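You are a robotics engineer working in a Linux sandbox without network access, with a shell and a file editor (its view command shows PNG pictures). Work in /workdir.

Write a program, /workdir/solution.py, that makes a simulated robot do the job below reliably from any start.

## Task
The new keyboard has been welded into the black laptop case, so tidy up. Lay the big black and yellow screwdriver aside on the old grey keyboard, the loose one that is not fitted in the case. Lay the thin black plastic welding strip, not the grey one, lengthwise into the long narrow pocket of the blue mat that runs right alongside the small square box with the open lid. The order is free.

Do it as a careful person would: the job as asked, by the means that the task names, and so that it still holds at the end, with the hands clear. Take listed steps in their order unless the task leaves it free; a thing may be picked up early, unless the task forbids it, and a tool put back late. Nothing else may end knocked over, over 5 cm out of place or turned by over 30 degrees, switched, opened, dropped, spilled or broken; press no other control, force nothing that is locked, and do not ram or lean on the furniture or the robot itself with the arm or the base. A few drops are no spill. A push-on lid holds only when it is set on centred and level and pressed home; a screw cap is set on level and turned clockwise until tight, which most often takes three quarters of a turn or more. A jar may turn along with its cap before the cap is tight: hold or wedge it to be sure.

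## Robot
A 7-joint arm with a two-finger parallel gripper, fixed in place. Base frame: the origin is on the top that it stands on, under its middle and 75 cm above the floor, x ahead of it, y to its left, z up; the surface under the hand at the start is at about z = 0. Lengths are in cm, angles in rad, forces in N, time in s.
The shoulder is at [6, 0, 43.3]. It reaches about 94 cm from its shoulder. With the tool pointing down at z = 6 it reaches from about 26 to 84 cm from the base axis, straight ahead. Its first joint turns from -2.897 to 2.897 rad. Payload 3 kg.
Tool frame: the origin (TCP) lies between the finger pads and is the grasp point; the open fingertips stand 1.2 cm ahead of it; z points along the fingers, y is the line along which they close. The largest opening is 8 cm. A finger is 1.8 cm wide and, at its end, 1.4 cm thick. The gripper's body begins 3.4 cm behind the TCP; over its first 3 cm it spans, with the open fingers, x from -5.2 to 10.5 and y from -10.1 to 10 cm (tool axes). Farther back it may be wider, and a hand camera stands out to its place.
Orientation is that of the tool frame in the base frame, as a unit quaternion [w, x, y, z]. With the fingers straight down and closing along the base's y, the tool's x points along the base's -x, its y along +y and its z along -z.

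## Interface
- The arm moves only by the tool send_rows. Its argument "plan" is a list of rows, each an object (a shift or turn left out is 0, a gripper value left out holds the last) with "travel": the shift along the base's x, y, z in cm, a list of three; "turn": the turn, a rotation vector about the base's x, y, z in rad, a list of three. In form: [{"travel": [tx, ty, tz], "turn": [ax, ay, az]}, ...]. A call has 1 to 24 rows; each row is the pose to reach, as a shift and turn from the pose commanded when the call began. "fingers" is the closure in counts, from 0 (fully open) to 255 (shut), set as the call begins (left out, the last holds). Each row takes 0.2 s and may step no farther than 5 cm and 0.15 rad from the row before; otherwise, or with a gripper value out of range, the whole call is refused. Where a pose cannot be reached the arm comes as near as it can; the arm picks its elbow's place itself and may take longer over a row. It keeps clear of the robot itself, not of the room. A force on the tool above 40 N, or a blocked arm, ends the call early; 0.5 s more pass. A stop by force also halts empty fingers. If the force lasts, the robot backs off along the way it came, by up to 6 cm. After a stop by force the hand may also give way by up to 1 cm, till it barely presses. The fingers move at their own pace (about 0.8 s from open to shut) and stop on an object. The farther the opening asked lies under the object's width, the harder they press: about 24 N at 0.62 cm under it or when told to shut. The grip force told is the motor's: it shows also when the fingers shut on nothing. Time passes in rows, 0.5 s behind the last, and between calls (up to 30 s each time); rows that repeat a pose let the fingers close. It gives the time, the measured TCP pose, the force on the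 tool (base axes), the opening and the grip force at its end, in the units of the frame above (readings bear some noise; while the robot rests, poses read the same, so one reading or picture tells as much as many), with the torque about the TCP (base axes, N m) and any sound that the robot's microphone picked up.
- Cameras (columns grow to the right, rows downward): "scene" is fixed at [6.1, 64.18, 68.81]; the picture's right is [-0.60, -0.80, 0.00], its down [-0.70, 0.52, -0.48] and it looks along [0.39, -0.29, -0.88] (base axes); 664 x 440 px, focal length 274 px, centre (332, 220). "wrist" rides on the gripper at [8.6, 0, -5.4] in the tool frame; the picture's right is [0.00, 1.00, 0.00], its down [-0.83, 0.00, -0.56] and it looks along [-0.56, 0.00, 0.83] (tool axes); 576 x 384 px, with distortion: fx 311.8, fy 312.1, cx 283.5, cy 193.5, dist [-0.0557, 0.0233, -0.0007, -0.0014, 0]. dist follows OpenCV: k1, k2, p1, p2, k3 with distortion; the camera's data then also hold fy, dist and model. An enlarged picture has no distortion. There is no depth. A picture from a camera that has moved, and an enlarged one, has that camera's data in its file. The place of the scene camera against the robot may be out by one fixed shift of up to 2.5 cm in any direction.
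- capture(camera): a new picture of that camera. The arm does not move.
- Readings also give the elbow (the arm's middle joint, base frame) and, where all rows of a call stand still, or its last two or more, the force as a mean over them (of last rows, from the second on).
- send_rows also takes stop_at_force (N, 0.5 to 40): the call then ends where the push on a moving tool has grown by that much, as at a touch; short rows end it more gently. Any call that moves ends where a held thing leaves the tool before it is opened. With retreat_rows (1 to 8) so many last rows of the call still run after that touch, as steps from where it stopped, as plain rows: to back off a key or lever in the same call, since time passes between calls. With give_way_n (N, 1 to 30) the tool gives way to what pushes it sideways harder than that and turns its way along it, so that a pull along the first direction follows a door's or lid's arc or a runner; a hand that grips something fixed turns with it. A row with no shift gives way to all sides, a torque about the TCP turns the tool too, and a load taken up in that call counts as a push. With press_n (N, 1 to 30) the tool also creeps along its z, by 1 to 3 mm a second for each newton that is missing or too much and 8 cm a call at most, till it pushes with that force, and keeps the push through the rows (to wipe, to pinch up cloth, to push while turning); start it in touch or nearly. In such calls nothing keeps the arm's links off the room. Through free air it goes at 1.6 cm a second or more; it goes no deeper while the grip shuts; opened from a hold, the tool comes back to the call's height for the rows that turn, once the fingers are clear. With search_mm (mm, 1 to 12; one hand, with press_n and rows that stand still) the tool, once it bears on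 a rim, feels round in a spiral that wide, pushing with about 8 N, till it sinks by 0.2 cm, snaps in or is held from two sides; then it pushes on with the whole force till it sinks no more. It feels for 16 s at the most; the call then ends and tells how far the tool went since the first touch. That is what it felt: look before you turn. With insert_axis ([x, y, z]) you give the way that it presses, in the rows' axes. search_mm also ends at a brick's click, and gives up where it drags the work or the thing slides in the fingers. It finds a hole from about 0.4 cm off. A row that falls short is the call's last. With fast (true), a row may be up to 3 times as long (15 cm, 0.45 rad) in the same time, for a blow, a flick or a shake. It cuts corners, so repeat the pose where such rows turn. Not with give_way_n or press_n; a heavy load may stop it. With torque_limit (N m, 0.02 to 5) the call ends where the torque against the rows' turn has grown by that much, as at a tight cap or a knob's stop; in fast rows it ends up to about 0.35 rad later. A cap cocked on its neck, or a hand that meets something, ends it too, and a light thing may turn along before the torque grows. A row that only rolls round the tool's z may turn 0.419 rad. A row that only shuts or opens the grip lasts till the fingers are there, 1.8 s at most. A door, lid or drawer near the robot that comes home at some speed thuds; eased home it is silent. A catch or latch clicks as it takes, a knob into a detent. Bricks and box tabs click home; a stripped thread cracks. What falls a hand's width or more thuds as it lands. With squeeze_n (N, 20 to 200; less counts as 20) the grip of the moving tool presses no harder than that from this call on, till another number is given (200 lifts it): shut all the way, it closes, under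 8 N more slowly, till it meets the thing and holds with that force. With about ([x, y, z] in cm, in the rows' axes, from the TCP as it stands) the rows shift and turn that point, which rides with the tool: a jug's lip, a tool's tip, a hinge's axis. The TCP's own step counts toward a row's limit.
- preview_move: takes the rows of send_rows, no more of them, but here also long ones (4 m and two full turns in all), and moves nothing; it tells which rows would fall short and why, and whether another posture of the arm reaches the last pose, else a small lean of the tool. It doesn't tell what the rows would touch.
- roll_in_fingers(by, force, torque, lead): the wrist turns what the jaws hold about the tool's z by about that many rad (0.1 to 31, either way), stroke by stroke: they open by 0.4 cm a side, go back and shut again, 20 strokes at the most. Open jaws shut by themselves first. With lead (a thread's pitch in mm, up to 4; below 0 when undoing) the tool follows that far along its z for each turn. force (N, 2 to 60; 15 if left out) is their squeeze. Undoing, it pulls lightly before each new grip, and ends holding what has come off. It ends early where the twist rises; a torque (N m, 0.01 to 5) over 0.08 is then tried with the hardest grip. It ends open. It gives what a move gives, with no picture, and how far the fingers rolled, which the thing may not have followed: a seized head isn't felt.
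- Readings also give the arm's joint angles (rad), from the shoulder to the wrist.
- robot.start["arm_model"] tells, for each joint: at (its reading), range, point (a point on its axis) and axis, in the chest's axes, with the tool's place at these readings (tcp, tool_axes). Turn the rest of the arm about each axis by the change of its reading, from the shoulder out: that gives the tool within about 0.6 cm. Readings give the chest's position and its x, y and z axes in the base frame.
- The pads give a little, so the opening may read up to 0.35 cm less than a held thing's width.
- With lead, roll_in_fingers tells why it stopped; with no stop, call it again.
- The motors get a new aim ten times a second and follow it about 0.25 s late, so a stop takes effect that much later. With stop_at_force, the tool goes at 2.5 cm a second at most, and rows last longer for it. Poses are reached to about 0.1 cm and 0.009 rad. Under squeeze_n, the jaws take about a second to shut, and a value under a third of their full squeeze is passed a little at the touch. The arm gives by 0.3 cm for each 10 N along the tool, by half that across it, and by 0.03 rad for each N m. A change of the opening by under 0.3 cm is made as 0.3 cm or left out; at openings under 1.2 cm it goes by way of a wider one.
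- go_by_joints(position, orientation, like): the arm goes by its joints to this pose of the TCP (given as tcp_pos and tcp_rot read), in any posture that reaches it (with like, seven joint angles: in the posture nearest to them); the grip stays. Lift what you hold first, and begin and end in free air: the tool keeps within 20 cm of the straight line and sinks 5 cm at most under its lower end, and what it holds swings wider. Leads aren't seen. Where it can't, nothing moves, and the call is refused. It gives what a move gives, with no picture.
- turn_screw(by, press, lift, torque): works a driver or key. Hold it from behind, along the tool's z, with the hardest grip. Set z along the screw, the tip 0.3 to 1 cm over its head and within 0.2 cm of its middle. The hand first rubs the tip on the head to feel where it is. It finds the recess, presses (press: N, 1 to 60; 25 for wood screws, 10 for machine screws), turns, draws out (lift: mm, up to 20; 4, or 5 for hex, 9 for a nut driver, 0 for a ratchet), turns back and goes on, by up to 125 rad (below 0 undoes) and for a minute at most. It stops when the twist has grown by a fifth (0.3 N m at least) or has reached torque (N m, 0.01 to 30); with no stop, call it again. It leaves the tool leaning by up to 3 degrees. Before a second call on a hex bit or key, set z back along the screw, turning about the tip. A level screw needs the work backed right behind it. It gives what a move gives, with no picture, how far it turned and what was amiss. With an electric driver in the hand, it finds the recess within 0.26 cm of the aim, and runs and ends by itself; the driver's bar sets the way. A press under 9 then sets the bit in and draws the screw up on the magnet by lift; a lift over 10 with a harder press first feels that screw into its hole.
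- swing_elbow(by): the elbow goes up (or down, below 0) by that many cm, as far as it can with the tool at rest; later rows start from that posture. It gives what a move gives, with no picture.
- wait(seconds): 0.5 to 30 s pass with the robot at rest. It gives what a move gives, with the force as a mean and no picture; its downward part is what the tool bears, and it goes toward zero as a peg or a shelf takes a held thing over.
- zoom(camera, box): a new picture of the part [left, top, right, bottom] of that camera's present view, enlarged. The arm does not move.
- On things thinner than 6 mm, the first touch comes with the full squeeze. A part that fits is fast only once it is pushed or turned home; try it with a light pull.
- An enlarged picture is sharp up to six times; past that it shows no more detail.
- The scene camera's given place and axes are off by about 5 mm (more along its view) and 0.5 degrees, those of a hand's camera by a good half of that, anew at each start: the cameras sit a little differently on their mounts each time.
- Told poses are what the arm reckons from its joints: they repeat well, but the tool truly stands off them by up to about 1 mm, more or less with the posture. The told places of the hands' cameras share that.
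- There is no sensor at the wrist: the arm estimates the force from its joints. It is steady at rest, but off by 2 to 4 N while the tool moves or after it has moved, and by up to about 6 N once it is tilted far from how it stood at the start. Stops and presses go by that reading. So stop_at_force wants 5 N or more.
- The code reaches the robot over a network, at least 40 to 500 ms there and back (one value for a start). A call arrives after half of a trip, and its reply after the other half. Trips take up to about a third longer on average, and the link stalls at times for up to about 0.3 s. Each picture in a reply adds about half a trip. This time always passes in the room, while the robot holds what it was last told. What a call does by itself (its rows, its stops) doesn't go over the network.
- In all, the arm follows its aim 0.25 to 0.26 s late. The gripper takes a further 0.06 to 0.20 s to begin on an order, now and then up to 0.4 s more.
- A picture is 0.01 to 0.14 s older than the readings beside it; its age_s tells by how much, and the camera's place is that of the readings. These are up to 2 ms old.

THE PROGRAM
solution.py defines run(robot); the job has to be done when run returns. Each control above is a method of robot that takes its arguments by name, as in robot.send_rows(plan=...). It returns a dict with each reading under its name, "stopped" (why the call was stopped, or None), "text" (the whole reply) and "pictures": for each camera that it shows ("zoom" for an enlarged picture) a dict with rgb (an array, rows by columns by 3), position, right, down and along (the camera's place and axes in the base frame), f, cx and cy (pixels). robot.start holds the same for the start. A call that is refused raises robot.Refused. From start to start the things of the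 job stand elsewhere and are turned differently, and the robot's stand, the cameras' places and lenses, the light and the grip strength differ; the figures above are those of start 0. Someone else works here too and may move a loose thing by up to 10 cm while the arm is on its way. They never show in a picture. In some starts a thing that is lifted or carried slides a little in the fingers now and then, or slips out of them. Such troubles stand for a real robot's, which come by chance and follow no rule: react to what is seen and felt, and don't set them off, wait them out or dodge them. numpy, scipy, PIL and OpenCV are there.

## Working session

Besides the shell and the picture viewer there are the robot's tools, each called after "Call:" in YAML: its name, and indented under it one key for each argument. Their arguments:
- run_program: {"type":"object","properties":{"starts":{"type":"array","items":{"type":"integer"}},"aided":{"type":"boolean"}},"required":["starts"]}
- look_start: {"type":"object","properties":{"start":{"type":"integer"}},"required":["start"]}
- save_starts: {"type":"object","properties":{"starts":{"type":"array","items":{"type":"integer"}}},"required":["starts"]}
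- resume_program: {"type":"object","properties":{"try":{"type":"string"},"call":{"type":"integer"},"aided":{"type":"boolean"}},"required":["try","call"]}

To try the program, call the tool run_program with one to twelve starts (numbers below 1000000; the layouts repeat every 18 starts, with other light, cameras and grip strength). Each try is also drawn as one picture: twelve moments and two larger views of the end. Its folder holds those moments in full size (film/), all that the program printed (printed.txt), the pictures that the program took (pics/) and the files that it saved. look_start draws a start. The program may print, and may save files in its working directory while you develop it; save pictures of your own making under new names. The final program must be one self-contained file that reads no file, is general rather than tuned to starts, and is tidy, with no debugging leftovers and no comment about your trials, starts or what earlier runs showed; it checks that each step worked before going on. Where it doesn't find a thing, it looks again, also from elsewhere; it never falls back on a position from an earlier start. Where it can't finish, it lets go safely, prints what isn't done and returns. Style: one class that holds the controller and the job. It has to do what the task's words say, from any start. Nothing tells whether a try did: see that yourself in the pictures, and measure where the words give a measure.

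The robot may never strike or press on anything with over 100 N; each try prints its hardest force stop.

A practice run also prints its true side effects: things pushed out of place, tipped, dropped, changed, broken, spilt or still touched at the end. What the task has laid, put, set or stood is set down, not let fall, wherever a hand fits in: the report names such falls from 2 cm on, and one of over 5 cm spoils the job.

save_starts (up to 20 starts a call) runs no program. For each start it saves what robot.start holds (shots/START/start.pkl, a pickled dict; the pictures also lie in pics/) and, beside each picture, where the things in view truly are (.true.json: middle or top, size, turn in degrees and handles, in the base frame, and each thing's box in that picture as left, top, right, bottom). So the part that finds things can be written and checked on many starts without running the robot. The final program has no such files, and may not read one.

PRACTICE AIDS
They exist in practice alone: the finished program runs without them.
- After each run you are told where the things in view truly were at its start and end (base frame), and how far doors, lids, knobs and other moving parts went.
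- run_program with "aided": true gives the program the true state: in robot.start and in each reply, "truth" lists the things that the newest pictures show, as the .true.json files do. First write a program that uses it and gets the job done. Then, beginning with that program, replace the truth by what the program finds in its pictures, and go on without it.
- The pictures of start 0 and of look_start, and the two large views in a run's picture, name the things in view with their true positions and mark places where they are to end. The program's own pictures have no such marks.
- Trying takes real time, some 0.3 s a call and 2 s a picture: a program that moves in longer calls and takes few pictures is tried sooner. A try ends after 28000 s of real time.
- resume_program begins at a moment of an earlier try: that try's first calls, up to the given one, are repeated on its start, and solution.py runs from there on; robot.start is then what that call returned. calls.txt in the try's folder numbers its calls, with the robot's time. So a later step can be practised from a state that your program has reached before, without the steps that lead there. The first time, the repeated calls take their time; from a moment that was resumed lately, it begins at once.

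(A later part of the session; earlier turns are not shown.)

```bash
cd /workdir; cat src/30_mat.py src/40_strip.py
```

```text
    # ------------------------------------------------------------------ the mat

    def on_mat(self, points, margin=0.0):
        return np.any([self.within(points, part, margin) for part in self.MAT_PARTS], 0)

    def spot_mat(self, view, centre, half, step):
        """The rough pose of the mat, from its blue outline with the open lid, or None."""
        rgb, seen, places = self.top_view(view, centre, half, step, self.RIB)
        blue = self.blue(rgb) * seen
        grid = self.template_grid(43, step)
        bare = self.on_mat(grid) & (grid[..., 1] > -4)
        weights = 1.0 * self.on_mat(grid) + bare + 6 * self.within(grid, self.MAT_PARTS[2])
        weights = weights - 3 * (self.on_mat(grid, 7) & ~self.on_mat(grid))
        pose, _ = self.best_placement([(blue, weights)], np.radians(np.arange(0, 360, 6)), places)
        pose, score = self.best_placement([(blue, weights)], pose[2] + np.radians(np.arange(-4, 5)), places)
        return pose if score * step ** 2 > 350 else None

    def fit_pocket(self, view, guess, slack):
        """The mat's pose (x, y, heading, lift) from the rims of its hollows, or None.

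        A rim is lighter than the wall under it. slack is how far off the guess may be."""
        points, ways = self.edge_points([((a0, c0, z), (a1, c1, z)) for a0, c0, a1, c1, z in self.MAT_RIMS], 0.15)
        light = np.log(view["rgb"][..., 1:].mean(2) + 10)
        mask = view["clear"] * (cv2.GaussianBlur(self.blue(view["rgb"]), (0, 0), 1.0) > 0.8)

        def model(pose):
            return view, self.to_base(pose, points + (0, 0, pose[3])), self.to_base((0, 0, pose[2]), ways)

        def evidence(pose):
            pixels, normals = self.edge_normals(*model(pose))
            sides = pixels + normals * np.array([1.5, -1.5])[:, None, None]
            outer, inner = self.sample(light, sides)
            return np.sum(np.clip(outer - inner, -0.2, 0.2) * (self.sample(mask, sides).min(0) > 0.99))

        pose = np.append(guess[:3], 0.0)
        for span, turn in ((slack, slack / 25), (slack / 4, slack / 100)):
            ticks = np.linspace(-span, span, 11)
            trials = [pose + (x, y, a, 0) for x in ticks for y in ticks for a in (-turn, 0, turn)]
            pose = max(trials, key=evidence)
        pose, share = self.fit_edges(model, light, mask, pose, np.array([0.2, 0.2, 0.02, 0.15]), (5, 3, 2), 0.02)
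        return pose if share > 0.7 else None

    def see_mat(self, view, place):
        rough = self.spot_mat(view, place, 40, 0.5)
        return None if rough is None else self.fit_pocket(view, rough, 0.8)

    def look_on_mat(self):
        """A wrist view in the mat's frame, and whether the mat was where expected.

        The mat's pose is measured anew, since the arm's readings are off a little differently in each posture."""
        view = self.look()
        mat = self.fit_pocket(view, self.mat, 0.6)
        if mat is not None:
            self.mat = mat
        turn = Rotation.from_euler("z", self.mat[2]).as_matrix()
        place = self.to_local(self.mat, view["at"]) - (0, 0, self.mat[3])
        return {**view, "at": place, "axes": view["axes"] @ turn}, mat is not None

    def map_clutter(self, view, strip):
        """Notes where broad things other than the strip stand on the mat, such as the laptop case."""
        rgb, seen, places = self.top_view(view, strip, 15, 0.1, self.CLUTTER)
        other = seen & (self.blue(rgb) < 0.5) & self.on_mat(places) & ~self.within_half(self.to_local(strip, places), self.STRIP, 0.5)
        broad = cv2.morphologyEx(other.astype(np.uint8), cv2.MORPH_OPEN, cv2.getStructuringElement(cv2.MORPH_ELLIPSE, (13, 13)))
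        self.clutter = cv2.morphologyEx(broad, cv2.MORPH_CLOSE, cv2.getStructuringElement(cv2.MORPH_ELLIPSE, (31, 31))), places[0, 0, :2]

    def ground(self, points):
        """The height of the mat, or of what stands on it, under points of the mat's frame."""
        heights = np.max([self.within(points, box) * box[4] for box in self.MAT_RELIEF], 0)
        if self.clutter is None:
            return heights
        cells = (points[..., :2] - self.clutter[1]) / 0.1
        return np.where(self.sample(self.clutter[0], cells[..., ::-1]) > 0.5, self.CLUTTER, heights)

    def highest(self, pose, box, margin=0.0):
        """The highest ground under a box that lies at a flat pose."""
        along, across = (np.linspace(lo - margin, hi + margin, round((hi - lo) / 0.2) + 3) for lo, hi in (box[:2], box[2:]))
        return float(self.ground(self.to_base(pose, self.lattice(along, across))).max())

    # ------------------------------------------------------------------ seeing the strip (in the mat's frame)

    def spot_strip(self, view, centre, half):
        """The strip's pose, or None: a bar of its size that is much darker than all four of its sides."""
        rgb, seen, places = self.top_view(view, centre, half, self.FINE, self.RIB)
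        if not seen.any():
            return None
        light = np.log(rgb.max(2) + 12)
        light[~seen] = np.median(light[seen])
        grid = self.template_grid(6, self.FINE)
        inner, (length, width) = self.mean_over(self.within_half(grid, self.STRIP, -0.1)), self.STRIP
        borders = [self.within(grid * (1, side, 1), (-length, length, width + 0.1, width + 0.55)) for side in (-1, 1)]
        borders += [self.within(grid * (end, 1, 1), (length + 0.1, length + 0.55, -width, width)) for end in (-1, 1)]
        layers = [(light, self.mean_over(border) - inner) for border in borders]
        for _ in range(3):
            rough, contrast = self.best_placement(layers, np.radians(np.arange(-88, 92, 4)), places, seen,
                                                  lambda s: (2 * np.minimum(s[0], s[1]) + (s[2] + s[3]) / 2) / 3)
            if contrast < 0.45:
                break
            strip = self.fit_strip(view, self.resting(rough), 0.35)
            if strip is not None:
                return strip
            seen &= np.linalg.norm(places[..., :2] - rough[:2], axis=2) > 3
        return None

    def resting(self, strip):
        """The strip's full pose (along, across, heading, height, slope) as it would rest on the ground there."""
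        along = np.linspace(-1, 1, 65) * (self.STRIP[0] - 0.05)
        across = np.linspace(-1, 1, 9) * (self.STRIP[1] - 0.05)
        profile = self.ground(self.to_base(strip, self.lattice(along, across))).max(1)
        slopes = np.linspace(-0.2, 0.2, 101)
        heights = np.max(profile - np.outer(slopes, along), 1)
        best = np.argmin(heights + 0.05 * np.abs(slopes))
        return np.array([*strip[:3], heights[best] + self.STRIP_THICKNESS / 2, slopes[best]])

    def fit_strip(self, view, guess, slack):
        """The strip's full pose from its rounded outline, or None. Its height is taken mainly from the guess."""
        bevel = self.STRIP_THICKNESS / 2
        length, width = self.STRIP - bevel
        sides = self.edge_points([[(s * a, s * width, 0) for a in (0.3 - length, length - 0.3)] for s in (-1, 1)], 0.2)
        ends = self.edge_points([[(s * length, s * c, 0) for c in (width - 0.2, 0.2 - width)] for s in (-1, 1)], 0.05)
        points, ways = map(np.concatenate, zip(sides, ends))
        outward = np.cross(self.to_local(guess, view["at"]) - points - (0, 0, guess[3]), ways)
        points += bevel * outward / np.linalg.norm(outward, axis=1, keepdims=True)

        def model(pose):
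            raised = points * (1, pose[5], 1) + np.outer(pose[3] + pose[4] * points[:, 0], (0, 0, 1))
            return view, self.to_base(pose, raised), self.to_base((0, 0, pose[2]), ways)

        red, _, blue = view["rgb"].transpose(2, 0, 1)
        image = 8 * np.maximum(blue - red, 0) / (blue + red + 8) + 0.25 * np.sqrt(blue)
        reach = max(3, slack * view["focal"][0] / np.linalg.norm(view["at"] - (*guess[:2], guess[3])))
        strip, share = self.fit_edges(model, image, view["clear"], np.append(guess, 1.0),
                                      np.array([0.3, 0.3, 0.05, 0.04, 0.01, 0.02]), (reach, reach, 4, 2.5), 0.15)
        return strip[:5] if share > 0.7 and abs(strip[5] - 1) < 0.12 else None
```

```bash
cd /workdir; cat src/50_driver.py src/60_motion.py
```

```text
    # ------------------------------------------------------------------ the keyboard and the screwdriver

    def hole_map(self, view, centre, half, step):
        """Where the top view is darker than its close surroundings, what is seen of it, and the cells' places."""
        rgb, seen, places = self.top_view(view, centre, half, step, self.KEYBOARD_TOP)
        light = np.log(rgb.mean(2) + 10)
        disc = cv2.getStructuringElement(cv2.MORPH_ELLIPSE, (round(0.65 / step) * 2 + 1,) * 2)
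        holes = np.clip((cv2.morphologyEx(light, cv2.MORPH_BLACKHAT, disc) - 0.06) / 0.16, 0, 1)
        grey = np.ptp(rgb, axis=2) < 0.25 * rgb.max(2) + 6
        seen &= ~self.within(self.to_local(self.mat, places), self.MAT_AND_CASE)
        return holes * grey * seen, seen, places

    def spot_keyboard(self, view, centre, half, step, least):
        """The pose of the loose keyboard, a rectangle full of holes that is not on the mat, or None."""
        holes, seen, places = self.hole_map(view, centre, half, step)
        dense = np.clip(cv2.GaussianBlur(holes, (0, 0), 0.5 / step) / 0.12, 0, 1)
        grid = self.template_grid(19, step)
        inner = self.within_half(grid, self.KEYBOARD)
        layers = [((dense - 0.4) * seen, (inner - 1.0 * (self.within_half(grid, self.KEYBOARD, 2) & ~inner)) / inner.sum())]
        pose, _ = self.best_placement(layers, np.radians(np.arange(0, 180, 5)), places)
        pose, score = self.best_placement(layers, pose[2] + np.radians(np.arange(-3, 4)), places)
        return pose if score > least else None

    def hole_detail(self, view, centre):
        """A hole map that is fine enough to tell single holes apart, less its local mean."""
        holes, seen, places = self.hole_map(view, centre, 28, self.FINE)
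        weight = cv2.GaussianBlur(1.0 * seen, (0, 0), 9) + 1e-6
        return (cv2.GaussianBlur(holes, (0, 0), 1) - cv2.GaussianBlur(holes, (0, 0), 9) / weight) * seen, seen, places

    def keyboard_pattern(self, view, keyboard):
        """The keyboard's holes as a template."""
        detail, _, places = self.hole_detail(view, keyboard)
        grid = self.template_grid(18, self.FINE)
        cells = (self.to_base(keyboard, grid) - places[0, 0]) / self.FINE
        return self.sample(detail, cells[..., 1::-1]) * self.within_half(grid, self.KEYBOARD, 0.5)

    def track_keyboard(self, view, keyboard, pattern, driver, height):
        """The keyboard's pose from the part of it that shows past the held screwdriver, or None."""
        detail, seen, places = self.hole_detail(view, keyboard)
        rays = (places - view["at"]) * (height - view["at"][2]) / (self.KEYBOARD_TOP - view["at"][2])
        crossing = self.to_local(driver, view["at"] + rays)
        seen &= ~self.within(crossing, (-2.0, 17.0, -2.2, 2.2)) & ~self.within(crossing, (-12.0, 0.0, -0.6, 0.6))
        layers = [(detail * seen, pattern), (detail ** 2 * seen, pattern != 0), (seen, pattern ** 2)]
        near = np.linalg.norm(places[..., :2] - keyboard[:2], axis=2) < 13

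        def likeness(s):
            return s[0] / np.sqrt(np.maximum(s[1] * s[2], 0) + 1e4)

        pose, _ = self.best_placement(layers, keyboard[2] + np.radians(np.arange(-30, 31, 2)), places, near, likeness)
        pose, score = self.best_placement(layers, pose[2] + np.radians((-1, 0, 1)), places, near, likeness)
        return pose if score > 0.42 else None

    def match_driver(self, view, centre, half, height):
        """A function that gives the screwdriver's best pose and its score among given headings, near a given place.

        It goes by what shows however the handle has rolled: a yellow collar, a black neck and a yellow cap."""
        step = 0.2
        rgb, seen, places = self.top_view(view, centre, half, step, height)
        red, green, blue = rgb.transpose(2, 0, 1)
        yellow = np.clip(((green - blue) / (green + blue + 10) - 0.2) / 0.15, 0, 1)
        yellow *= seen & (red > green) & (red < 1.7 * green)
        black = np.clip(3 - 4 * rgb.max(2) / np.percentile(view["rgb"].max(2), 75), 0, 1)
        black = np.where(seen, black * (np.ptp(rgb, axis=2) < 0.3 * rgb.max(2) + 6), 0.5)
        grid = self.template_grid(14, step)

        def part(span, width):
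            return self.within(grid, (*span, -width, width))

        def spot(span, width):
            around = self.within(grid, (*span, -width, width), 2.0) & ~self.within(grid, (*span, -width, width), 0.9)
            return self.mean_over(part(span, width)) - 4 * self.mean_over(around)

        layers = [(yellow, spot(self.COLLAR, 0.9)), (black, self.mean_over(part(self.NECK, 1.0))),
                  (np.minimum(black + 2 * yellow, 1), self.mean_over(part(self.HANDLE, 1.3))),
                  (yellow, spot(self.CAP, 0.7))]

        def combine(s):
            return np.minimum(s[0] / 0.8, np.minimum(s[1], s[2])) + 0.3 * (s[0] + s[2] + np.maximum(s[3], 0))

        def match(headings, place, radius):
            near = seen & (np.linalg.norm(places[..., :2] - place[:2], axis=2) < radius)
            return self.best_placement(layers, headings, places, near, combine)

        return match

    def spot_driver(self, view, centre):
        """The screwdriver's pose, with the heading toward its butt, or None. The shaft tells collar from cap."""
        match = self.match_driver(view, centre, 26, self.DRIVER_AXIS)
        rough, _ = match(np.radians(np.arange(0, 360, 6)), centre, 30)
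        turns = np.radians(np.arange(-8, 9))
        both = [match(rough[2] + turns, rough, 2), match(rough[2] + math.pi + turns, self.to_base(rough, (self.CAP[1], 0)), 2)]
        scores = [score + 2.5 * min(self.shaft_contrast(view, pose, self.DRIVER_AXIS), 0.3) for pose, score in both]
        return both[np.argmax(scores)][0] if max(scores) > 1.6 else None

    def track_driver(self, view, guess, height):
        """The screwdriver's pose as seen from close above its handle, if it is near the guess, or None."""
        pose, score = self.match_driver(view, guess, 15, height)(guess[2] + np.radians(np.arange(-24, 25, 2)), guess, 4)
        return pose if score > 1.0 else None

    def shaft_contrast(self, view, driver, height):
        """How clearly a thin unbroken line, light or dark, runs on from the collar."""
        light, contrasts = np.log(view["rgb"].mean(2) + 10), []
        for turn in np.radians(np.arange(-8, 9, 1.5)):
            band = self.to_base(driver + (0, 0, turn), self.lattice(np.arange(-7, -0.8, 0.15), np.arange(-0.8, 0.81, 0.08), height - 0.2))
            values = self.sample(light, self.project(view, band))
            steps = np.median(values[:, 3:] - values[:, :-3], 0)
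            contrasts.append(min(steps.max(), -steps.min()))
        return float(max(contrasts))

    # ------------------------------------------------------------------ motion

    def tcp(self):
        return np.array(self.reading["tcp_pos"], float)

    def tool(self):
        return Rotation.from_quat(np.roll(self.reading["tcp_rot"], -1))

    @staticmethod
    def orientation(heading, tilt):
        """Fingers down with the camera behind them as seen along the heading, then tilted to look farther down."""
        return Rotation.from_euler("ZY", [heading, tilt + math.pi])

    def hand(self):
        """The hand's flat pose."""
        closing = self.tool().apply([0, 1, 0])
        return np.append(self.tcp()[:2], math.atan2(-closing[0], closing[1]))

    def wrist_heading(self, pose):
        """A flat pose's heading as the wrist gets there, and by how much that is beyond the wrist's range."""
        middle = math.atan2(pose[1], pose[0]) + np.mean(self.WRIST_RANGE)
        turn, limit = self.wrap(pose[2] - middle), np.ptp(self.WRIST_RANGE) / 2
        return middle + np.clip(turn, -limit, limit), max(abs(turn) - limit, 0.0)

    def move(self, pose, height, tilt=0.0, step=4.0, **options):
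        """Takes the TCP straight to a flat pose and height; False if a touch that was asked for ended the move."""
        goal = np.array([*pose[:2], height, self.wrist_heading(pose)[0], tilt])
        for _ in range(6):
            tool, hand = self.tool(), self.hand()
            heading = self.wrist_heading(hand)[0]
            heading += self.wrap(hand[2] - heading)
            lean = (self.orientation(heading, 0).inv() * tool).as_rotvec()[1]
            start = np.array([*self.tcp(), heading, lean])
            count = math.ceil(max(np.linalg.norm((goal - start)[:3]) / step, np.linalg.norm((goal - start)[3:]) / 0.11, 1))
            stages = start + np.outer(np.arange(1, min(count, 24) + 1) / count, goal - start)
            rows = [{"travel": (stage - start)[:3].tolist(), "turn": (self.orientation(*stage[3:]) * tool.inv()).as_rotvec().tolist()}
                    for stage in stages]
            self.reading = self.robot.send_rows(plan=rows, **options)
            stopped = self.reading["stopped"]
            if stopped and "as much as was asked" not in stopped:
                raise RuntimeError(stopped)
            if stopped or count <= 24:
                break
        return not stopped

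    def move_exactly(self, pose, height, **options):
        """Moves, and takes up what is left of the way."""
        for _ in range(3):
            if not self.move(pose, height, **options):
                return False
            miss = self.relative(pose, self.hand())
            if np.linalg.norm([*miss[:2], self.tcp()[2] - height]) < 0.05 and abs(miss[2]) < 0.006:
                break
        if np.linalg.norm(self.tcp() - (*pose[:2], height)) > 0.5:
            raise RuntimeError("the hand cannot get there")
        return True

    def move_on_mat(self, pose, tips, **options):
        """Takes the hand to a pose in the mat's frame, with the fingertips at that height."""
        return self.move_exactly(self.compose(self.mat, pose), tips + self.TIP + self.mat[3], **options)

    def lower_on_mat(self, pose, tips):
        """Lowers the fingertips gently to that height; False if something holds them well above it."""
        for _ in range(2):
            self.move_on_mat(pose, tips, step=0.1, stop_at_force=5)
            if self.hand_on_mat()[1] < tips + 0.1:
                return True
        return self.hand_on_mat()[1] < tips + 0.16

    def hand_on_mat(self):
        """The hand's pose in the mat's frame, and the height of its fingertips."""
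        return self.relative(self.mat, self.hand()), self.tcp()[2] - self.TIP - self.mat[3]

    def rise(self, height, step=4.0):
        if self.tcp()[2] < height - 0.3:
            self.move(self.hand(), height, step=step)

    def set_fingers(self, opening, squeeze=200):
        """Opens or shuts the fingers, and gives the opening at which they come to rest."""
        counts = round(255 * (1 - opening / self.OPEN))
        self.robot.send_rows(plan=[{"travel": [0, 0, 0]}], fingers=counts, squeeze_n=squeeze)
        self.reading = self.robot.wait(seconds=0.6)
        return self.reading["width"]

    def lower_to_touch(self, expected):
        """Goes down till the hand or its load bears on something; a touch above the expected height is tried again."""
        pose = self.hand()
        for _ in range(3):
            if self.move(pose, self.TIP, step=0.15, stop_at_force=5) or self.tcp()[2] < expected:
                return

    def release(self):
        opening, self.opening_to_release = self.opening_to_release, None
        self.set_fingers(opening)

    def let_go(self):
        """Sets down what the hand still holds and draws the hand back."""
        self.reading = self.robot.wait(seconds=0.5)
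        if self.opening_to_release is not None:
            if self.reading["width"] > 1.0:
                self.lower_to_touch(3.0)
            self.release()
        self.rise(12)

    def unflip_wrist(self):
        """Close to the base the wrist is almost straight and can flip over; this turns it back, high over the bench."""
        reach = math.atan2(*self.tcp()[1::-1])
        self.move((48 * math.cos(reach), 48 * math.sin(reach), self.hand()[2]), 28)
        self.reading = self.robot.go_by_joints(position=self.tcp().tolist(), like=[reach, 0.1, 0, 2.35, 0, 0.65, 0],
                                               orientation=np.roll(self.orientation(reach, 0).as_quat(), 1).tolist())

    def look_from_above(self, place, height, heading=None):
        """Brings the open hand's camera over a place; toward the end of the reach it looks on at a slant."""
        self.rise(12)
        if heading is None:
            heading = math.atan2(place[1], place[0])
        tilt = np.interp(math.hypot(*place[:2]), (55, 75), (self.CAMERA_TILT, 0.15))
        tool = self.orientation(heading, tilt)
        sight = tool.apply([-math.sin(self.CAMERA_TILT), 0, math.cos(self.CAMERA_TILT)])
        tcp = np.array([*place[:2], 0.0]) + sight * height / sight[2] - tool.apply(self.CAMERA)
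        tcp[:2] *= np.clip(math.hypot(*tcp[:2]), 30, 70) / math.hypot(*tcp[:2])
        self.move((*tcp[:2], heading), min(tcp[2], 31), tilt, fingers=0)
        if abs(self.reading["joint angles"][4]) > math.pi / 2:
            self.unflip_wrist()
            self.move((*tcp[:2], heading), min(tcp[2], 31), tilt)
        if self.reading["width"] < self.OPEN - 0.1:
            self.reading = self.robot.wait(seconds=0.8)
```

```bash
cd /workdir; cat src/70_job.py src/80_run.py; cat dev.py; cat lg.sh
```

```text
    # ------------------------------------------------------------------ finding things

    def search(self, name, spot, hints, height, middle=(0, 0)):
        """Looks at the hinted places and then round the bench till spot(view, place) finds the thing; gives pose and view.

        A thing that shows off to the side is looked at again from over its middle."""
        for place in itertools.chain(hints, self.SWEEP):
            for _ in range(3):
                self.look_from_above(place, height)
                view = self.look()
                if not self.calibrated:
                    self.calibrate([self.first_view, view])
                    view = self.look()
                pose = spot(view, place)
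                if pose is None:
                    break
                place, before = self.to_base(pose, middle), place
                if math.dist(place, before[:2]) < 6:
                    return pose, view
        raise RuntimeError(f"the {name} is not to be seen")

    def hints(self, known, spot_in_scene, middle=(0, 0)):
        """Where a thing was last seen, and then where the fixed camera shows it."""
        if known is not None:
            yield self.to_base(known, middle)
        pose = spot_in_scene(self.look("scene"))
        if pose is not None:
            yield self.to_base(pose, middle)

    def find_mat(self):
        middle = (7, -4)
        hints = self.hints(self.mat, lambda view: self.spot_mat(view, (35, 0), 70, 1.0), middle)
        self.mat, _ = self.search("blue mat", self.see_mat, hints, 38, middle)

    def find_keyboard(self):
        hints = self.hints(self.keyboard, lambda view: self.spot_keyboard(view, (35, 10), 65, 0.3, 0.25))
        self.keyboard, view = self.search("loose keyboard", lambda view, place: self.spot_keyboard(view, place, 36, 0.2, 0.4),
                                          hints, 36)
        self.keyboard_holes = self.keyboard_pattern(view, self.keyboard)
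        return view

    def find_driver(self):
        middle = (2, 0)
        hints = [self.to_base(pose, at) for pose, at in ((self.driver, middle), (self.mat, (8, -16)), (self.keyboard, (0, 0)),
                                                         (self.mat, (28, -10))) if pose is not None]
        self.driver, _ = self.search("screwdriver", self.spot_driver, hints, 30, middle)

    def find_strip(self):
        """Looks over the mat from close by, beginning where the strip was last seen."""
        places = [(4, 0), (4, 0), (18, 0), (4, -12), (18, -12), (-8, 0), (4, 12)]
        if self.strip is not None:
            places.insert(0, (self.strip[:2] + (4, 0)) / 2)
        self.clutter = None
        for place in places:
            self.look_from_above(self.to_base(self.mat, place), 23, self.mat[2] - math.pi / 2)
            view, mat_seen = self.look_on_mat()
            if not mat_seen and math.hypot(*place) < 10:
                self.find_mat()
                continue
            strip = self.spot_strip(view, place, 17)
            if strip is not None:
                self.map_clutter(view, strip)
                self.strip = self.resting(strip)
                return
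        raise RuntimeError("the black strip is not to be seen")

    # ------------------------------------------------------------------ laying the screwdriver aside

    def driver_is_laid(self):
        driver = self.spot_driver(self.find_keyboard(), self.keyboard)
        if driver is None:
            return False
        self.driver = driver
        ends = self.to_local(self.keyboard, self.to_base(driver, [(-self.CAP[1], 0), (self.CAP[1], 0)]))
        return bool(self.within_half(ends, self.KEYBOARD - (0.3, 2.0)).all())

    def lay_driver(self):
        self.find_driver()
        self.carry_driver(self.pick_driver())
        self.lower_to_touch(3.0)
        if self.tcp()[2] > 4.0:
            raise RuntimeError("the screwdriver met something above the keyboard")
        self.release()
        self.rise(12, 2.0)

    def pick_driver(self):
        """Takes the screwdriver by its handle, with a look at each stage of the way down; gives its pose in the hand."""
        along, opening = self.driver_grip
        grip = self.compose(self.driver, (along, 0, 0))
        self.move(grip, 13)
        self.set_fingers(opening)
        for height, step in ((7.5, 2.0), (4.0, 1.0), (self.DRIVER_GRIP_HEIGHT, 0.25)):
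            self.move(grip, height, step=step, stop_at_force=6)
            seen = self.track_driver(self.look(), self.driver, self.DRIVER_AXIS)
            if seen is None or not self.within(self.relative(self.driver, seen), (-0.8, 2.2, -0.8, 0.8)):
                raise RuntimeError("the screwdriver is no longer where it was")
            if self.tcp()[2] > height + 0.6:
                self.driver_grip = next(self.driver_grips)
                raise RuntimeError("the fingers met something on their way to the screwdriver")
        self.opening_to_release = min(opening, 4.8)
        if not 2.0 < self.set_fingers(0) < 3.8:
            self.driver_grip = next(self.driver_grips)
            raise RuntimeError("the fingers did not close on the screwdriver's handle")
        return np.array([-along, 0.0, 0.0])

    def carry_driver(self, held):
        """Brings the screwdriver low over the keyboard, and follows the keyboard if that has been moved."""
        for _ in range(5):
            goal = self.hand_over_keyboard(held)
            try:
                self.rise(self.CARRY_HEIGHT, 1.0)
                self.move_exactly(goal, self.CARRY_HEIGHT, step=2.5)
                self.move(goal, 4.0, step=0.5, stop_at_force=6)
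            finally:
                self.driver = self.compose(self.hand(), held)
            view = self.look()
            seen = self.track_driver(view, self.driver, self.tcp()[2] - 0.3)
            if seen is not None:
                held[0] = self.to_local(self.hand(), seen[:2])[0] - 0.7
            self.follow_keyboard(view)
            miss = self.relative(self.hand_over_keyboard(held), self.hand())
            if self.within_half(miss, (2.2, 1.2)) and abs(miss[2]) < 0.1:
                return

    def hand_over_keyboard(self, held):
        """The handiest pose of the hand that has the screwdriver lengthwise on the keyboard's middle."""
        def effort(pose):
            heading, beyond = self.wrist_heading(pose)
            return abs(heading - self.wrist_heading(self.hand())[0]) + 20 * beyond + max(math.hypot(*pose[:2]) - 79, 0)

        return min((self.compose(self.keyboard + (0, 0, turn), self.inverse(held)) for turn in (0, math.pi)), key=effort)

    def follow_keyboard(self, view):
        """Updates the keyboard's pose with the screwdriver in hand, from higher up if need be."""
        for height in (None, 9, 16):
            if height is not None:
                self.rise(height, 1.0)
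                view = self.look()
            keyboard = self.track_keyboard(view, self.keyboard, self.keyboard_holes, self.driver, self.tcp()[2] - 0.2)
            if keyboard is not None:
                self.keyboard = keyboard
                return
        raise RuntimeError("the loose keyboard is out of sight")

    # ------------------------------------------------------------------ laying the strip into its pocket

    def strip_overhang(self):
        """By how much each end of the strip juts over the pocket's rim, along and across; and the ends themselves."""
        ends = self.to_base(self.strip, [(-self.STRIP[0], 0), (self.STRIP[0], 0)])
        return np.abs(ends) + (0, self.STRIP[1]) - self.POCKET, ends

    def strip_is_laid(self):
        """A strip that ends right at the rim counts only once a finger has swept that rim."""
        self.find_strip()
        return self.strip_overhang()[0].max() < (0.05 if self.nudged else -self.RIM_DOUBT)

    def lay_strip(self):
        mostly_in = self.within_half(self.strip, self.POCKET - (2.5, 0.3)) and abs(self.wrap(self.strip[2], math.pi)) < 0.25
        self.nudged = False
        if mostly_in or self.plan_strip_grip()[2] < 0.08:
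            self.nudge_strip()
        else:
            self.place_strip(self.pick_strip())

    def under_fingers(self, hand, inner, opening, margin=0.0):
        """The highest ground under the fingers as they move between two openings."""
        lo, hi, half = inner / 2, opening / 2 + self.FINGER_DEPTH, self.TIP_HALF_WIDTH
        return max(self.highest(hand, (-half, half, *span), margin) for span in ((lo + margin, hi), (-hi, -lo - margin)))

    def plan_strip_grip(self):
        """Where along the strip the fingers get lowest beside it: that offset, the fingertips' height and their bite."""
        best = None
        for offset in np.arange(-4.0, 4.01, 0.1):
            hand = self.compose(self.strip, (offset, 0, 0))
            top = self.strip[3] + self.strip[4] * offset + self.STRIP_THICKNESS / 2
            grounds = np.array([self.under_fingers(hand, 2 * self.STRIP[1], self.STRIP_OPENING, margin)
                                for margin in (0.04, 0.1, 0.16, 0.22)])
            bites = np.clip(top - grounds, -0.02, self.STRIP_THICKNESS)
            merit = bites[0] + bites.mean() - 0.01 * abs(offset)
            merit -= 0.06 * sum(math.dist(hand[:2], blocked) < 0.35 for blocked in self.blocked_grips)
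            if best is None or merit > best[0]:
                best = merit, offset, top - bites[0], bites[0]
        return best[1:]

    def pick_strip(self):
        """Takes the strip by its edges; gives its full pose relative to the fingertips."""
        offset, tips, _ = self.plan_strip_grip()
        self.move(self.compose(self.mat, self.compose(self.strip, (offset, 0, 0))), 9)
        self.set_fingers(self.STRIP_OPENING)
        for clearance in (0.9, 0.55, 0.55, 0.55):
            if not self.move_on_mat(self.compose(self.strip, (offset, 0, 0)), tips + clearance, step=1.0, stop_at_force=6):
                raise RuntimeError("the fingers met something on their way to the strip")
            strip = self.fit_strip(self.look_on_mat()[0], self.strip, 0.5)
            if strip is None:
                raise RuntimeError("the strip is no longer where it was")
            self.strip = self.resting(strip)
            offset, tips, bite = self.plan_strip_grip()
            if bite < 0.05:
                raise RuntimeError("the fingers have no room beside the strip")
            grip = self.compose(self.strip, (offset, 0, 0))
            if clearance < 0.9 and self.within_half(self.relative(grip, self.hand_on_mat()[0]), (0.4, 0.12)):
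                break
        if not self.lower_on_mat(grip, tips + 0.01):
            self.blocked_grips.append(grip[:2])
            raise RuntimeError("the fingers met something beside the strip")
        hand, tips = self.hand_on_mat()
        self.opening_to_release = self.STRIP_OPENING + 0.2
        if not 1.5 < self.set_fingers(0, 20) < 1.9:
            raise RuntimeError("the fingers did not close on the strip")
        return np.array([self.relative(hand, self.strip)[0], 0.0, 0.0, self.strip[3] - tips, self.strip[4]])

    def place_strip(self, held):
        """Carries the strip just clear of the mat, lines it up with the pocket by sight and lets it in from the rim."""
        hand, tips = self.hand_on_mat()
        carry = max(tips + 0.8, 1.5) + (2.0 if np.linalg.norm(hand[:2]) > 12 else 0.0)
        self.move(self.hand(), carry + self.TIP + self.mat[3], step=0.3)
        goal = self.compose(self.STRIP_GOAL, self.inverse(held))
        self.move(self.compose(self.mat, goal), self.tcp()[2], step=1.0)
        for _ in range(4):
            rim = self.under_fingers(goal, 2 * self.STRIP[1], self.opening_to_release, 0.15)
            self.move_on_mat(goal, rim + 0.45, step=0.3, stop_at_force=6)
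            view, _ = self.look_on_mat()
            hand, tips = self.hand_on_mat()
            strip = self.see_held_strip(view, np.append(self.compose(hand, held), (tips + held[3], held[4])))
            if strip is not None:
                held[:3] = self.relative(hand, strip)
            goal = self.compose(self.STRIP_GOAL, self.inverse(held))
            miss = self.relative(goal, hand)
            if self.within_half(miss, (0.12, 0.12)) and abs(miss[2]) < 0.02:
                break
        self.lower_on_mat(goal, rim + 0.06)
        self.release()
        self.strip = self.resting(self.STRIP_GOAL)
        self.rise(8, 1.0)

    def see_held_strip(self, view, guess):
        """The pose of the held strip, which may have slid lengthwise between the fingers, or None."""
        for slide in (0, 0.8, -0.8, 1.6, -1.6):
            strip = self.fit_strip(view, np.append(self.compose(guess, (slide, 0, 0)), guess[3:]), 0.45)
            if strip is not None:
                return strip
        return None

    def plan_nudge(self):
        """A stroke of the shut fingertips that takes the strip off the rim: where it starts and ends, and its height.

        A side that juts out is pushed first, as near to the jutting end as there is room; then an end is."""
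        overhang, ends = self.strip_overhang()
        axis = int(overhang[:, 1].max() > -self.RIM_DOUBT)
        end = np.argmax(overhang[:, axis])
        outward = np.eye(2)[axis] * np.sign(ends[end, axis])
        tips_half = np.array([self.FINGER_DEPTH, self.TIP_HALF_WIDTH])
        if axis == 0:
            contacts = [ends[end] + 0.2 * outward]
        else:
            share = np.interp(overhang[1 - end, 1], (-0.3, 0.1), (0.75, 0.0))
            clearance = self.STRIP[1] + self.FINGER_DEPTH * abs(math.sin(self.strip[2]))
            contacts = [self.strip[:2] + part * (ends[end] - self.strip[:2]) + clearance * outward
                        for part in np.linspace(share, 0, 6)]
        strokes = []
        for contact in contacts:
            start, stop = contact + outward * (tips_half[axis] + 0.35), contact.copy()
            stop[axis] = outward[axis] * (self.POCKET[axis] + tips_half[axis] - 0.45)
            box = np.column_stack([np.minimum(start, stop) - tips_half, np.maximum(start, stop) + tips_half]).ravel()
            tips = max(self.highest(np.zeros(3), box, 0.1), self.RIB) + 0.04
            strokes.append((np.append(start, math.pi / 2), np.append(stop, math.pi / 2), tips))
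        return min(strokes, key=lambda stroke: stroke[2])

    def nudge_strip(self):
        """Sweeps the strip off the rim; fingertips that catch on a rib go on a little higher."""
        start, stop, tips = self.plan_nudge()
        self.move(self.compose(self.mat, start), 14)
        self.set_fingers(0, 20)
        self.move_on_mat(start, tips + 1.0, step=1.0, stop_at_force=6)
        strip = self.fit_strip(self.look_on_mat()[0], self.strip, 0.5)
        if strip is not None and math.dist(strip[:2], self.strip[:2]) > 0.6:
            raise RuntimeError("the strip is no longer where it was")
        self.move_on_mat(start, tips + 0.4, step=0.3, stop_at_force=6)
        if not self.lower_on_mat(start, tips):
            raise RuntimeError("the fingers met something beside the strip")
        for lift in np.arange(0, 0.25, 0.06):
            self.lower_on_mat(start, tips + lift)
            if self.move_on_mat(stop, tips + lift, step=0.15, stop_at_force=6):
                self.nudged = True
                break
            start = self.hand_on_mat()[0]
        self.rise(8, 1.0)

    # ------------------------------------------------------------------ the job

    def attempt(self, is_done, do):
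        """Works at one step until a fresh look shows it done; False if it never does."""
        for tries_left in range(self.ATTEMPTS, -1, -1):
            try:
                if self.mat is None:
                    self.find_mat()
                if is_done():
                    return True
                if tries_left:
                    do()
            except (RuntimeError, self.robot.Refused) as trouble:
                print(f"Trouble: {trouble}")
                self.recover()
        return False

    def recover(self):
        for _ in range(3):
            try:
                return self.let_go()
            except (RuntimeError, self.robot.Refused) as trouble:
                print(f"Trouble in letting go: {trouble}")

    def run(self):
        driver = "the screwdriver on the loose keyboard", self.driver_is_laid, self.lay_driver
        strip = "the black strip in the long pocket", self.strip_is_laid, self.lay_strip
        done = {}
        for name, is_done, do in (driver, strip, driver):
            done[name] = self.attempt(is_done, do)
        self.recover()
        for name, finished in done.items():
            print(f"{'Done' if finished else 'Not done'}: {name}")


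def run(robot):
    TidyBench(robot).run()


import pickle as _pk
class Dev(TidyBench):
    n = 0
    tr = None
    def log(s, *a):
        with np.printoptions(precision=2, suppress=True, linewidth=200):
            print(f"[{s.reading['time_s']:.0f}]", *a)
    def look(s, camera="wrist"):
        r = s.robot.capture(camera=camera)
        s.n += 1
        d = {k: v for k, v in s.reading.items() if k != 'pictures'}
        d.update(pictures=r['pictures'], truth=r.get('truth', []), mount=s.mount, mat=s.mat)
        _pk.dump(d, open(f'v{s.n:03d}.pkl', 'wb'))
        T = {t['name']: t for t in r.get('truth', [])}
        ex = [(n[:9], T[n]['centre'], T[n]['yaw'], T[n]['tilt']) for n in ('big flat screwdriver', 'black plastic strip', 'old laptop keyboard') if n in T]
        s.log('look', s.n, camera, s.tcp(), s.reading['width'], *ex)
        return s.make_view(r['pictures'][camera], camera == 'wrist')
def _wrap(name):
    f = getattr(TidyBench, name)
    def g(s, *a, **k):
        r = f(s, *a, **k)
        s.log('  ', name, r if name not in ('calibrate', 'lower_to_touch', 'release') else (s.mount if name == 'calibrate' else (s.tcp(), s.hand_on_mat())))
        return r
    setattr(Dev, name, g)
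for _n in ('calibrate', 'spot_mat', 'fit_pocket', 'spot_keyboard', 'track_keyboard', 'spot_driver', 'track_driver', 'plan_nudge', 'unflip_wrist', 'fit_strip', 'plan_strip_grip', 'set_fingers', 'lower_to_touch', 'release', 'pick_strip', 'driver_is_laid', 'strip_is_laid', 'nudge_strip'):
    _wrap(_n)
def _fe(s, model, *a, **k):
    r = TidyBench.fit_edges(s, model, *a, **k); print(f'      share {r[1]:.2f}', end=''); return r
Dev.fit_edges = _fe
def _mv(s, *a, **k):
    r = TidyBench.move(s, *a, **k)
    t = s.reading['text']
    if not r: s.log('   touch', s.tcp(), s.reading['contact_force'])
    if 'sound' in t or 'out of reach' in t: s.log('   NOTE', [l[:160] for l in t.split('\n') if 'sound' in l or 'out of reach' in l])
    return r
Dev.move = _mv
def _mm(s, pose, tips, **k):
    r = TidyBench.move_on_mat(s, pose, tips, **k); h, t = s.hand_on_mat()
    s.log('     on_mat', np.array([*pose, tips]), 'miss', np.array([*(h - pose), t - tips]), s.reading['contact_force'])
    return r
Dev.move_on_mat = _mm
def run(robot):
    import sys, io, contextlib
    buf = io.StringIO()
    try:
        with contextlib.redirect_stdout(buf):
            Dev(robot).run()
    finally:
        open('log.txt', 'w').write(buf.getvalue())
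        print('\n'.join(l[:150] for l in buf.getvalue().split('\n') if l.startswith(('Trouble', 'Done', 'Not done'))))
#!/bin/bash
# compact log view: lg.sh run [from-pattern] [lines]
sed -n "/${2:-.}/,\$p" runs/$1/log.txt | sed -E "s/\('big flat ', [^)]*\) ?//; s/\('old lapto', [^)]*\)//; s/np.float64\(([-0-9.]{1,5})[0-9e-]*\)/\1/g; s/array//g; s/ +/ /g; s/'black pla', //" | tr '\n' '~' | sed -E 's/~ \[([-0-9. ]+)\]\]/ [\1]]/g' | tr '~' '\n' | grep -v "fit_pocket" | cut -c1-170 | head -${3:-60}
```

```bash
cd /workdir; ls runs | tail -12; for i in 18 19 20 21 22 23 24 25; do echo == $i; grep -E "Trouble|touch|NOTE|Done|Not done|nudge" runs/015_start$i/log.txt | cut -c1-170; tail -3 runs/015_start$i/log.txt | head -1 | cut -c1-60; done
```

```text
014_start3
014_start4
014_start5
014_start8
015_start18
015_start19
015_start20
015_start21
015_start22
015_start23
015_start24
015_start25
== 18
[54]    touch [31.79 48.18  2.01] [-0.4, -1.4, 3.5]
[54]    lower_to_touch (array([31.79, 48.18,  2.01]), (array([45.93,  5.12, -1.48]), np.float64(0.7761319429532786)))
[88]    touch [38.07  8.65  1.81] [-0.4, -1.8, 2.4]
Trouble: stopped in row 4: the held thing left the tool; the commanded pose is now the measured one
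Done: the screwdriver on the loose keyboard
Done: the black strip in the long pocket
[154]    driver_is_laid True
== 19
[46]    touch [32.88 39.44  2.02] [-0.1, -1.7, 1.4]
[46]    lower_to_touch (array([32.88, 39.44,  2.02]), (array([42.1 ,  3.92, -1.73]), np.float64(0.7702945786257029)))
Done: the screwdriver on the loose keyboard
Done: the black strip in the long pocket
[103]    driver_is_laid True
== 20
[51]    touch [48.25 48.88  2.06] [-0.6, 0.1, 1.7]
[51]    lower_to_touch (array([48.25, 48.88,  2.06]), (array([ 46.59, -11.44,  -1.52]), np.float64(0.8494398791454941)))
Done: the screwdriver on the loose keyboard
Done: the black strip in the long pocket
[99]    driver_is_laid True
== 21
[43]    touch [26.01 39.99  1.94] [0.6, -0.2, 1.6]
[43]    lower_to_touch (array([26.01, 39.99,  1.94]), (array([42.75, 10.68, -1.5 ]), np.float64(0.7046992988096051)))
Done: the screwdriver on the loose keyboard
Done: the black strip in the long pocket
[94]    driver_is_laid True
== 22
[49]    touch [49.49 47.94  1.95] [-1.1, -1.1, 1.9]
[49]    lower_to_touch (array([49.49, 47.94,  1.95]), (array([ 45.87, -12.6 ,  -1.6 ]), np.float64(0.689091609391112)))
Done: the screwdriver on the loose keyboard
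Done: the black strip in the long pocket
[101]    driver_is_laid True
== 23
[54]    touch [28.94 47.52  2.02] [-1.1, 0.4, 0.0]
[54]    lower_to_touch (array([28.94, 47.52,  2.02]), (array([45.15,  7.64, -1.34]), np.float64(0.8297174424997805)))
[109]    touch [36.98  3.09  2.05] [0.7, 0.8, 1.1]
Done: the screwdriver on the loose keyboard
Done: the black strip in the long pocket
[125]    driver_is_laid True
== 24
[43]    touch [48.45 48.99  2.11] [0.9, -2.2, 1.4]
[43]    lower_to_touch (array([48.45, 48.99,  2.11]), (array([ 46.52, -12.  ,  -1.47]), np.float64(0.8706690402834882)))
Done: the screwdriver on the loose keyboard
Done: the black strip in the long pocket
[93]    driver_is_laid True
== 25
[43]    touch [32.45 40.8   2.09] [-1.7, -0.2, 0.0]
[43]    lower_to_touch (array([32.45, 40.8 ,  2.09]), (array([43.55,  4.39, -1.63]), np.float64(0.801404499636313)))
Done: the screwdriver on the loose keyboard
Done: the black strip in the long pocket
[99]    driver_is_laid True
```

```bash
cd /workdir; ./lg.sh 015_start22 . 45
```

```text
[0] look 1 scene [50.45 4.14 29.24] 8.0 ([37.8, 8.1, 0.7], 74.0, 0) 
[0] spot_mat [38. -1. 1.57]
[2] look 2 wrist [45.96 6.61 28.7 ] 8.0 ([37.8, 8.1, 0.7], 74.0, 0) 
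 share 1.00[2] calibrate [-0.1 0.23 -0.02 0.01]
[2] look 3 wrist [45.96 6.61 28.7 ] 8.0 ([37.8, 8.1, 0.7], 74.0, 0) 
[2] spot_mat [36.5 2. 1.57]
[2] look 4 scene [45.96 6.61 28.7 ] 8.0 ([37.8, 8.1, 0.7], 74.0, 0) 
[2] spot_keyboard [48.6 46.7 3.05]
[7] look 5 wrist [46.06 43.96 28.17] 8.0 ([37.8, 8.1, 0.7], 74.0, 0) 
[7] spot_keyboard [47.2 47.9 -0.03]
[7] spot_driver None
[7] driver_is_laid False
[12] look 6 wrist [56.69 10.92 20.65] 8.0 ([37.8, 8.1, 0.7], 74.0, 0) 
[12] spot_driver [53.98 9.06 1.15]
[18] set_fingers 5.49
[21] look 7 wrist [55.83 13.18 7.5 ] 5.49 ([37.8, 8.1, 0.7], 74.0, 0) 
[21] track_driver [53.98 9.66 1.12]
[24] look 8 wrist [55.82 13.23 4. ] 5.49 ([37.8, 8.1, 0.7], 74.0, 0) 
[24] track_driver [54.18 9.86 1.22]
[26] look 9 wrist [55.82 13.1 2.29] 5.49 ([37.8, 8.1, 0.7], 74.0, 0) 
[26] track_driver [54.18 10.06 1.15]
[29] set_fingers 2.94
[37] look 10 wrist [51.72 47.75 4.01] 2.94 ([37.8, 8.1, 0.7], 74.0, 0) 
[37] track_driver [48.22 47.92 -0.04]
[37] track_keyboard [45.3 48.1 -0.03]
[43] look 11 wrist [49.49 47.94 3.93] 2.94 ([37.8, 8.1, 0.7], 74.0, 0) 
[43] track_driver [45.89 47.89 -0.04]
[43] track_keyboard [47.3 48. -0.03]
[49] touch [49.49 47.94 1.95] [-1.1, -1.1, 1.9]
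[49] lower_to_touch (([49.49, 47.94, 1.95]), (([ 45.87, -12.6 , -1.6 ]), 0.689))
[51] set_fingers 4.84
[51] release (([49.49, 47.94, 1.94]), (([ 45.87, -12.6 , -1.6 ]), 0.679))
[55] look 12 wrist [44.69 45.31 28.11] 8.0 ([37.8, 8.1, 0.7], 74.0, 0) 
[55] spot_keyboard [47.3 48. -0.03]
[55] spot_driver [45.3 48. 6.2]
[55] driver_is_laid True
[60] look 13 wrist [40.8 6.13 13.66] 8.0 ([37.8, 8.1, 0.7], 74.0, 0) 
 share 0.92[60] fit_strip [ 5.91 -1.08 -0.28 0.7 0. ]
[60] strip_is_laid False
[60] plan_strip_grip (0.800, 0.6, 0.199)
[60] plan_strip_grip (0.800, 0.6, 0.199)
[67] set_fingers 2.2
[72] on_mat [ 6.68 -1.3 -0.28 1.5 ] miss [-0.03 0.03 -0. -0.04] [-1.0, -0.8, 1.9]
[72] look 14 wrist [38.03 8.85 2.72] 2.2 ([37.8, 8.1, 0.7], 74.0, 0) 
 share 0.97[72] fit_strip [ 5.84 -1.08 -0.28 0.71 -0. ]
```

```bash
cd /workdir; cat off.py; for i in 18 19 20 21 22 23 24 25; do echo == $i; grep -E "spot_keyboard|track_keyboard" runs/015_start$i/log.txt | cut -c1-70 | tr '\n' ';' | sed -E 's/ +/ /g'; echo; done; awk 'length>120 {print FILENAME": "FNR": "length}' src/*.py
```

```text
import glob,pickle,numpy as np,cv2,math,sys,time
from scipy.spatial.transform import Rotation as Rot
src=''.join(open(f).read() for f in sorted(glob.glob('/workdir/src/[0-9]*.py')))
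ns={}; open('/tmp/sol.py','w').write(src); exec(compile(src,'/tmp/sol.py','exec'),ns)
class R: start=pickle.load(open('/workdir/shots/0/start.pkl','rb'))
class J(ns['TidyBench']):
    def __init__(s): super().__init__(R)
    def load(s,f):
        r=pickle.load(open(f,'rb')); k=list(r['pictures'])[-1]
        s.reading=r; s.mount=r['mount']; s.mat=r['mat']
        v=s.make_view(r['pictures'][k],k=='wrist'); v['truth']={t['name']:t for t in r.get('truth',[])}; v['cam']=k; return v
def draw(j,v,P,col=(255,0,0),sc=2,im=None):
    if im is None: im=cv2.resize(v['rgb'].clip(0,255).astype(np.uint8),None,fx=sc,fy=sc,interpolation=cv2.INTER_CUBIC)
    for u in j.project(v,P).reshape(-1,2): cv2.circle(im,tuple(((u+.5)*sc-.5).round().astype(int).tolist()),1,col,-1)
    return im
def sheet(ims,cols,f='pics/a.png'):
    h=max(i.shape[0] for i in ims);w=max(i.shape[1] for i in ims)
    M=np.zeros((h*((len(ims)+cols-1)//cols),w*cols,3),np.uint8)
    for k,i in enumerate(ims):
        if i.ndim==2: i=np.dstack([i]*3)
        M[(k//cols)*h:(k//cols)*h+i.shape[0],(k%cols)*w:(k%cols)*w+i.shape[1]]=i
    cv2.imwrite(f,M[...,::-1])
def sd(v):
    t=v['truth'].get('big flat screwdriver')
    return None if t is None else np.array([*t['centre'][:2],math.radians(t['yaw'])+math.pi])
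== 18
[3] spot_keyboard [26.7 49.4 0.1];[10] spot_keyboard [27.3 47.8 0.09];[49] track_keyboard [27.2 47.85 0.09];[62] spot_keyboard [27.2 47.65 0.09];[154] spot_keyboard [27.4 47.65 0.09];
== 19
[2] spot_keyboard [27. 40.7 2.97];[7] spot_keyboard [28.4 40.1 2.98];[41] track_keyboard [28.3 40. 2.98];[53] spot_keyboard [28.5 40. 2.98];[103] spot_keyboard [28.5 40. 2.97];
== 20
[2] spot_keyboard [41.4 48.8 0.03];[6] spot_keyboard [43.6 48.8 0.05];[35] track_keyboard [51.3 49. 0.05];[40] track_keyboard [43.7 48.6 0.05];[46] track_keyboard [45.55 48.65 0.03];[57] spot_keyboard [43.55 48.85 0.05];[99] spot_keyboard [43.55 48.85 0.05];
== 21
[2] spot_keyboard [21.9 38.6 0.1];[6] spot_keyboard [21.5 39.6 0.07];[38] track_keyboard [21.55 39.35 0.07];[50] spot_keyboard [21.55 39.75 0.07];[94] spot_keyboard [21.55 39.75 0.05];
== 22
[2] spot_keyboard [48.6 46.7 3.05];[7] spot_keyboard [47.2 47.9 -0.03];[37] track_keyboard [45.3 48.1 -0.03];[43] track_keyboard [47.3 48. -0.03];[55] spot_keyboard [47.3 48. -0.03];[101] spot_keyboard [47.5 48. -0.03];
== 23
[3] spot_keyboard [24.3 47.3 0.21];[9] spot_keyboard [24.5 46.5 0.23];[48] track_keyboard [22.75 46.25 0.23];[62] spot_keyboard [24.35 46.45 0.21];[125] spot_keyboard [24.35 46.45 0.21];
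== 24
[2] spot_keyboard [45.3 49.1 0.09];[7] spot_keyboard [43.9 48.5 0.1];[38] track_keyboard [44.25 48.4 0.1 ];[49] spot_keyboard [43.85 48.6 0.1 ];[93] spot_keyboard [43.85 48.6 0.1 ];
== 25
[2] spot_keyboard [29.7 42.8 3.07];[7] spot_keyboard [27.9 41. 3.09];[38] track_keyboard [28.1 41.2 3.09];[50] spot_keyboard [27.7 40.6 3.07];[99] spot_keyboard [27.7 40.6 3.07];
src/20_camera.py: 146: 126
src/20_camera.py: 180: 125
src/30_mat.py: 62: 134
src/30_mat.py: 63: 128
src/30_mat.py: 64: 137
src/30_mat.py: 76: 124
src/50_driver.py: 19: 124
src/50_driver.py: 91: 127
src/50_driver.py: 104: 138
src/60_motion.py: 34: 123
src/60_motion.py: 36: 134
src/70_job.py: 4: 123
src/70_job.py: 37: 126
src/70_job.py: 44: 126
src/70_job.py: 87: 121
src/70_job.py: 131: 121
src/70_job.py: 158: 124
src/70_job.py: 168: 121
src/70_job.py: 171: 121
src/70_job.py: 191: 123
```

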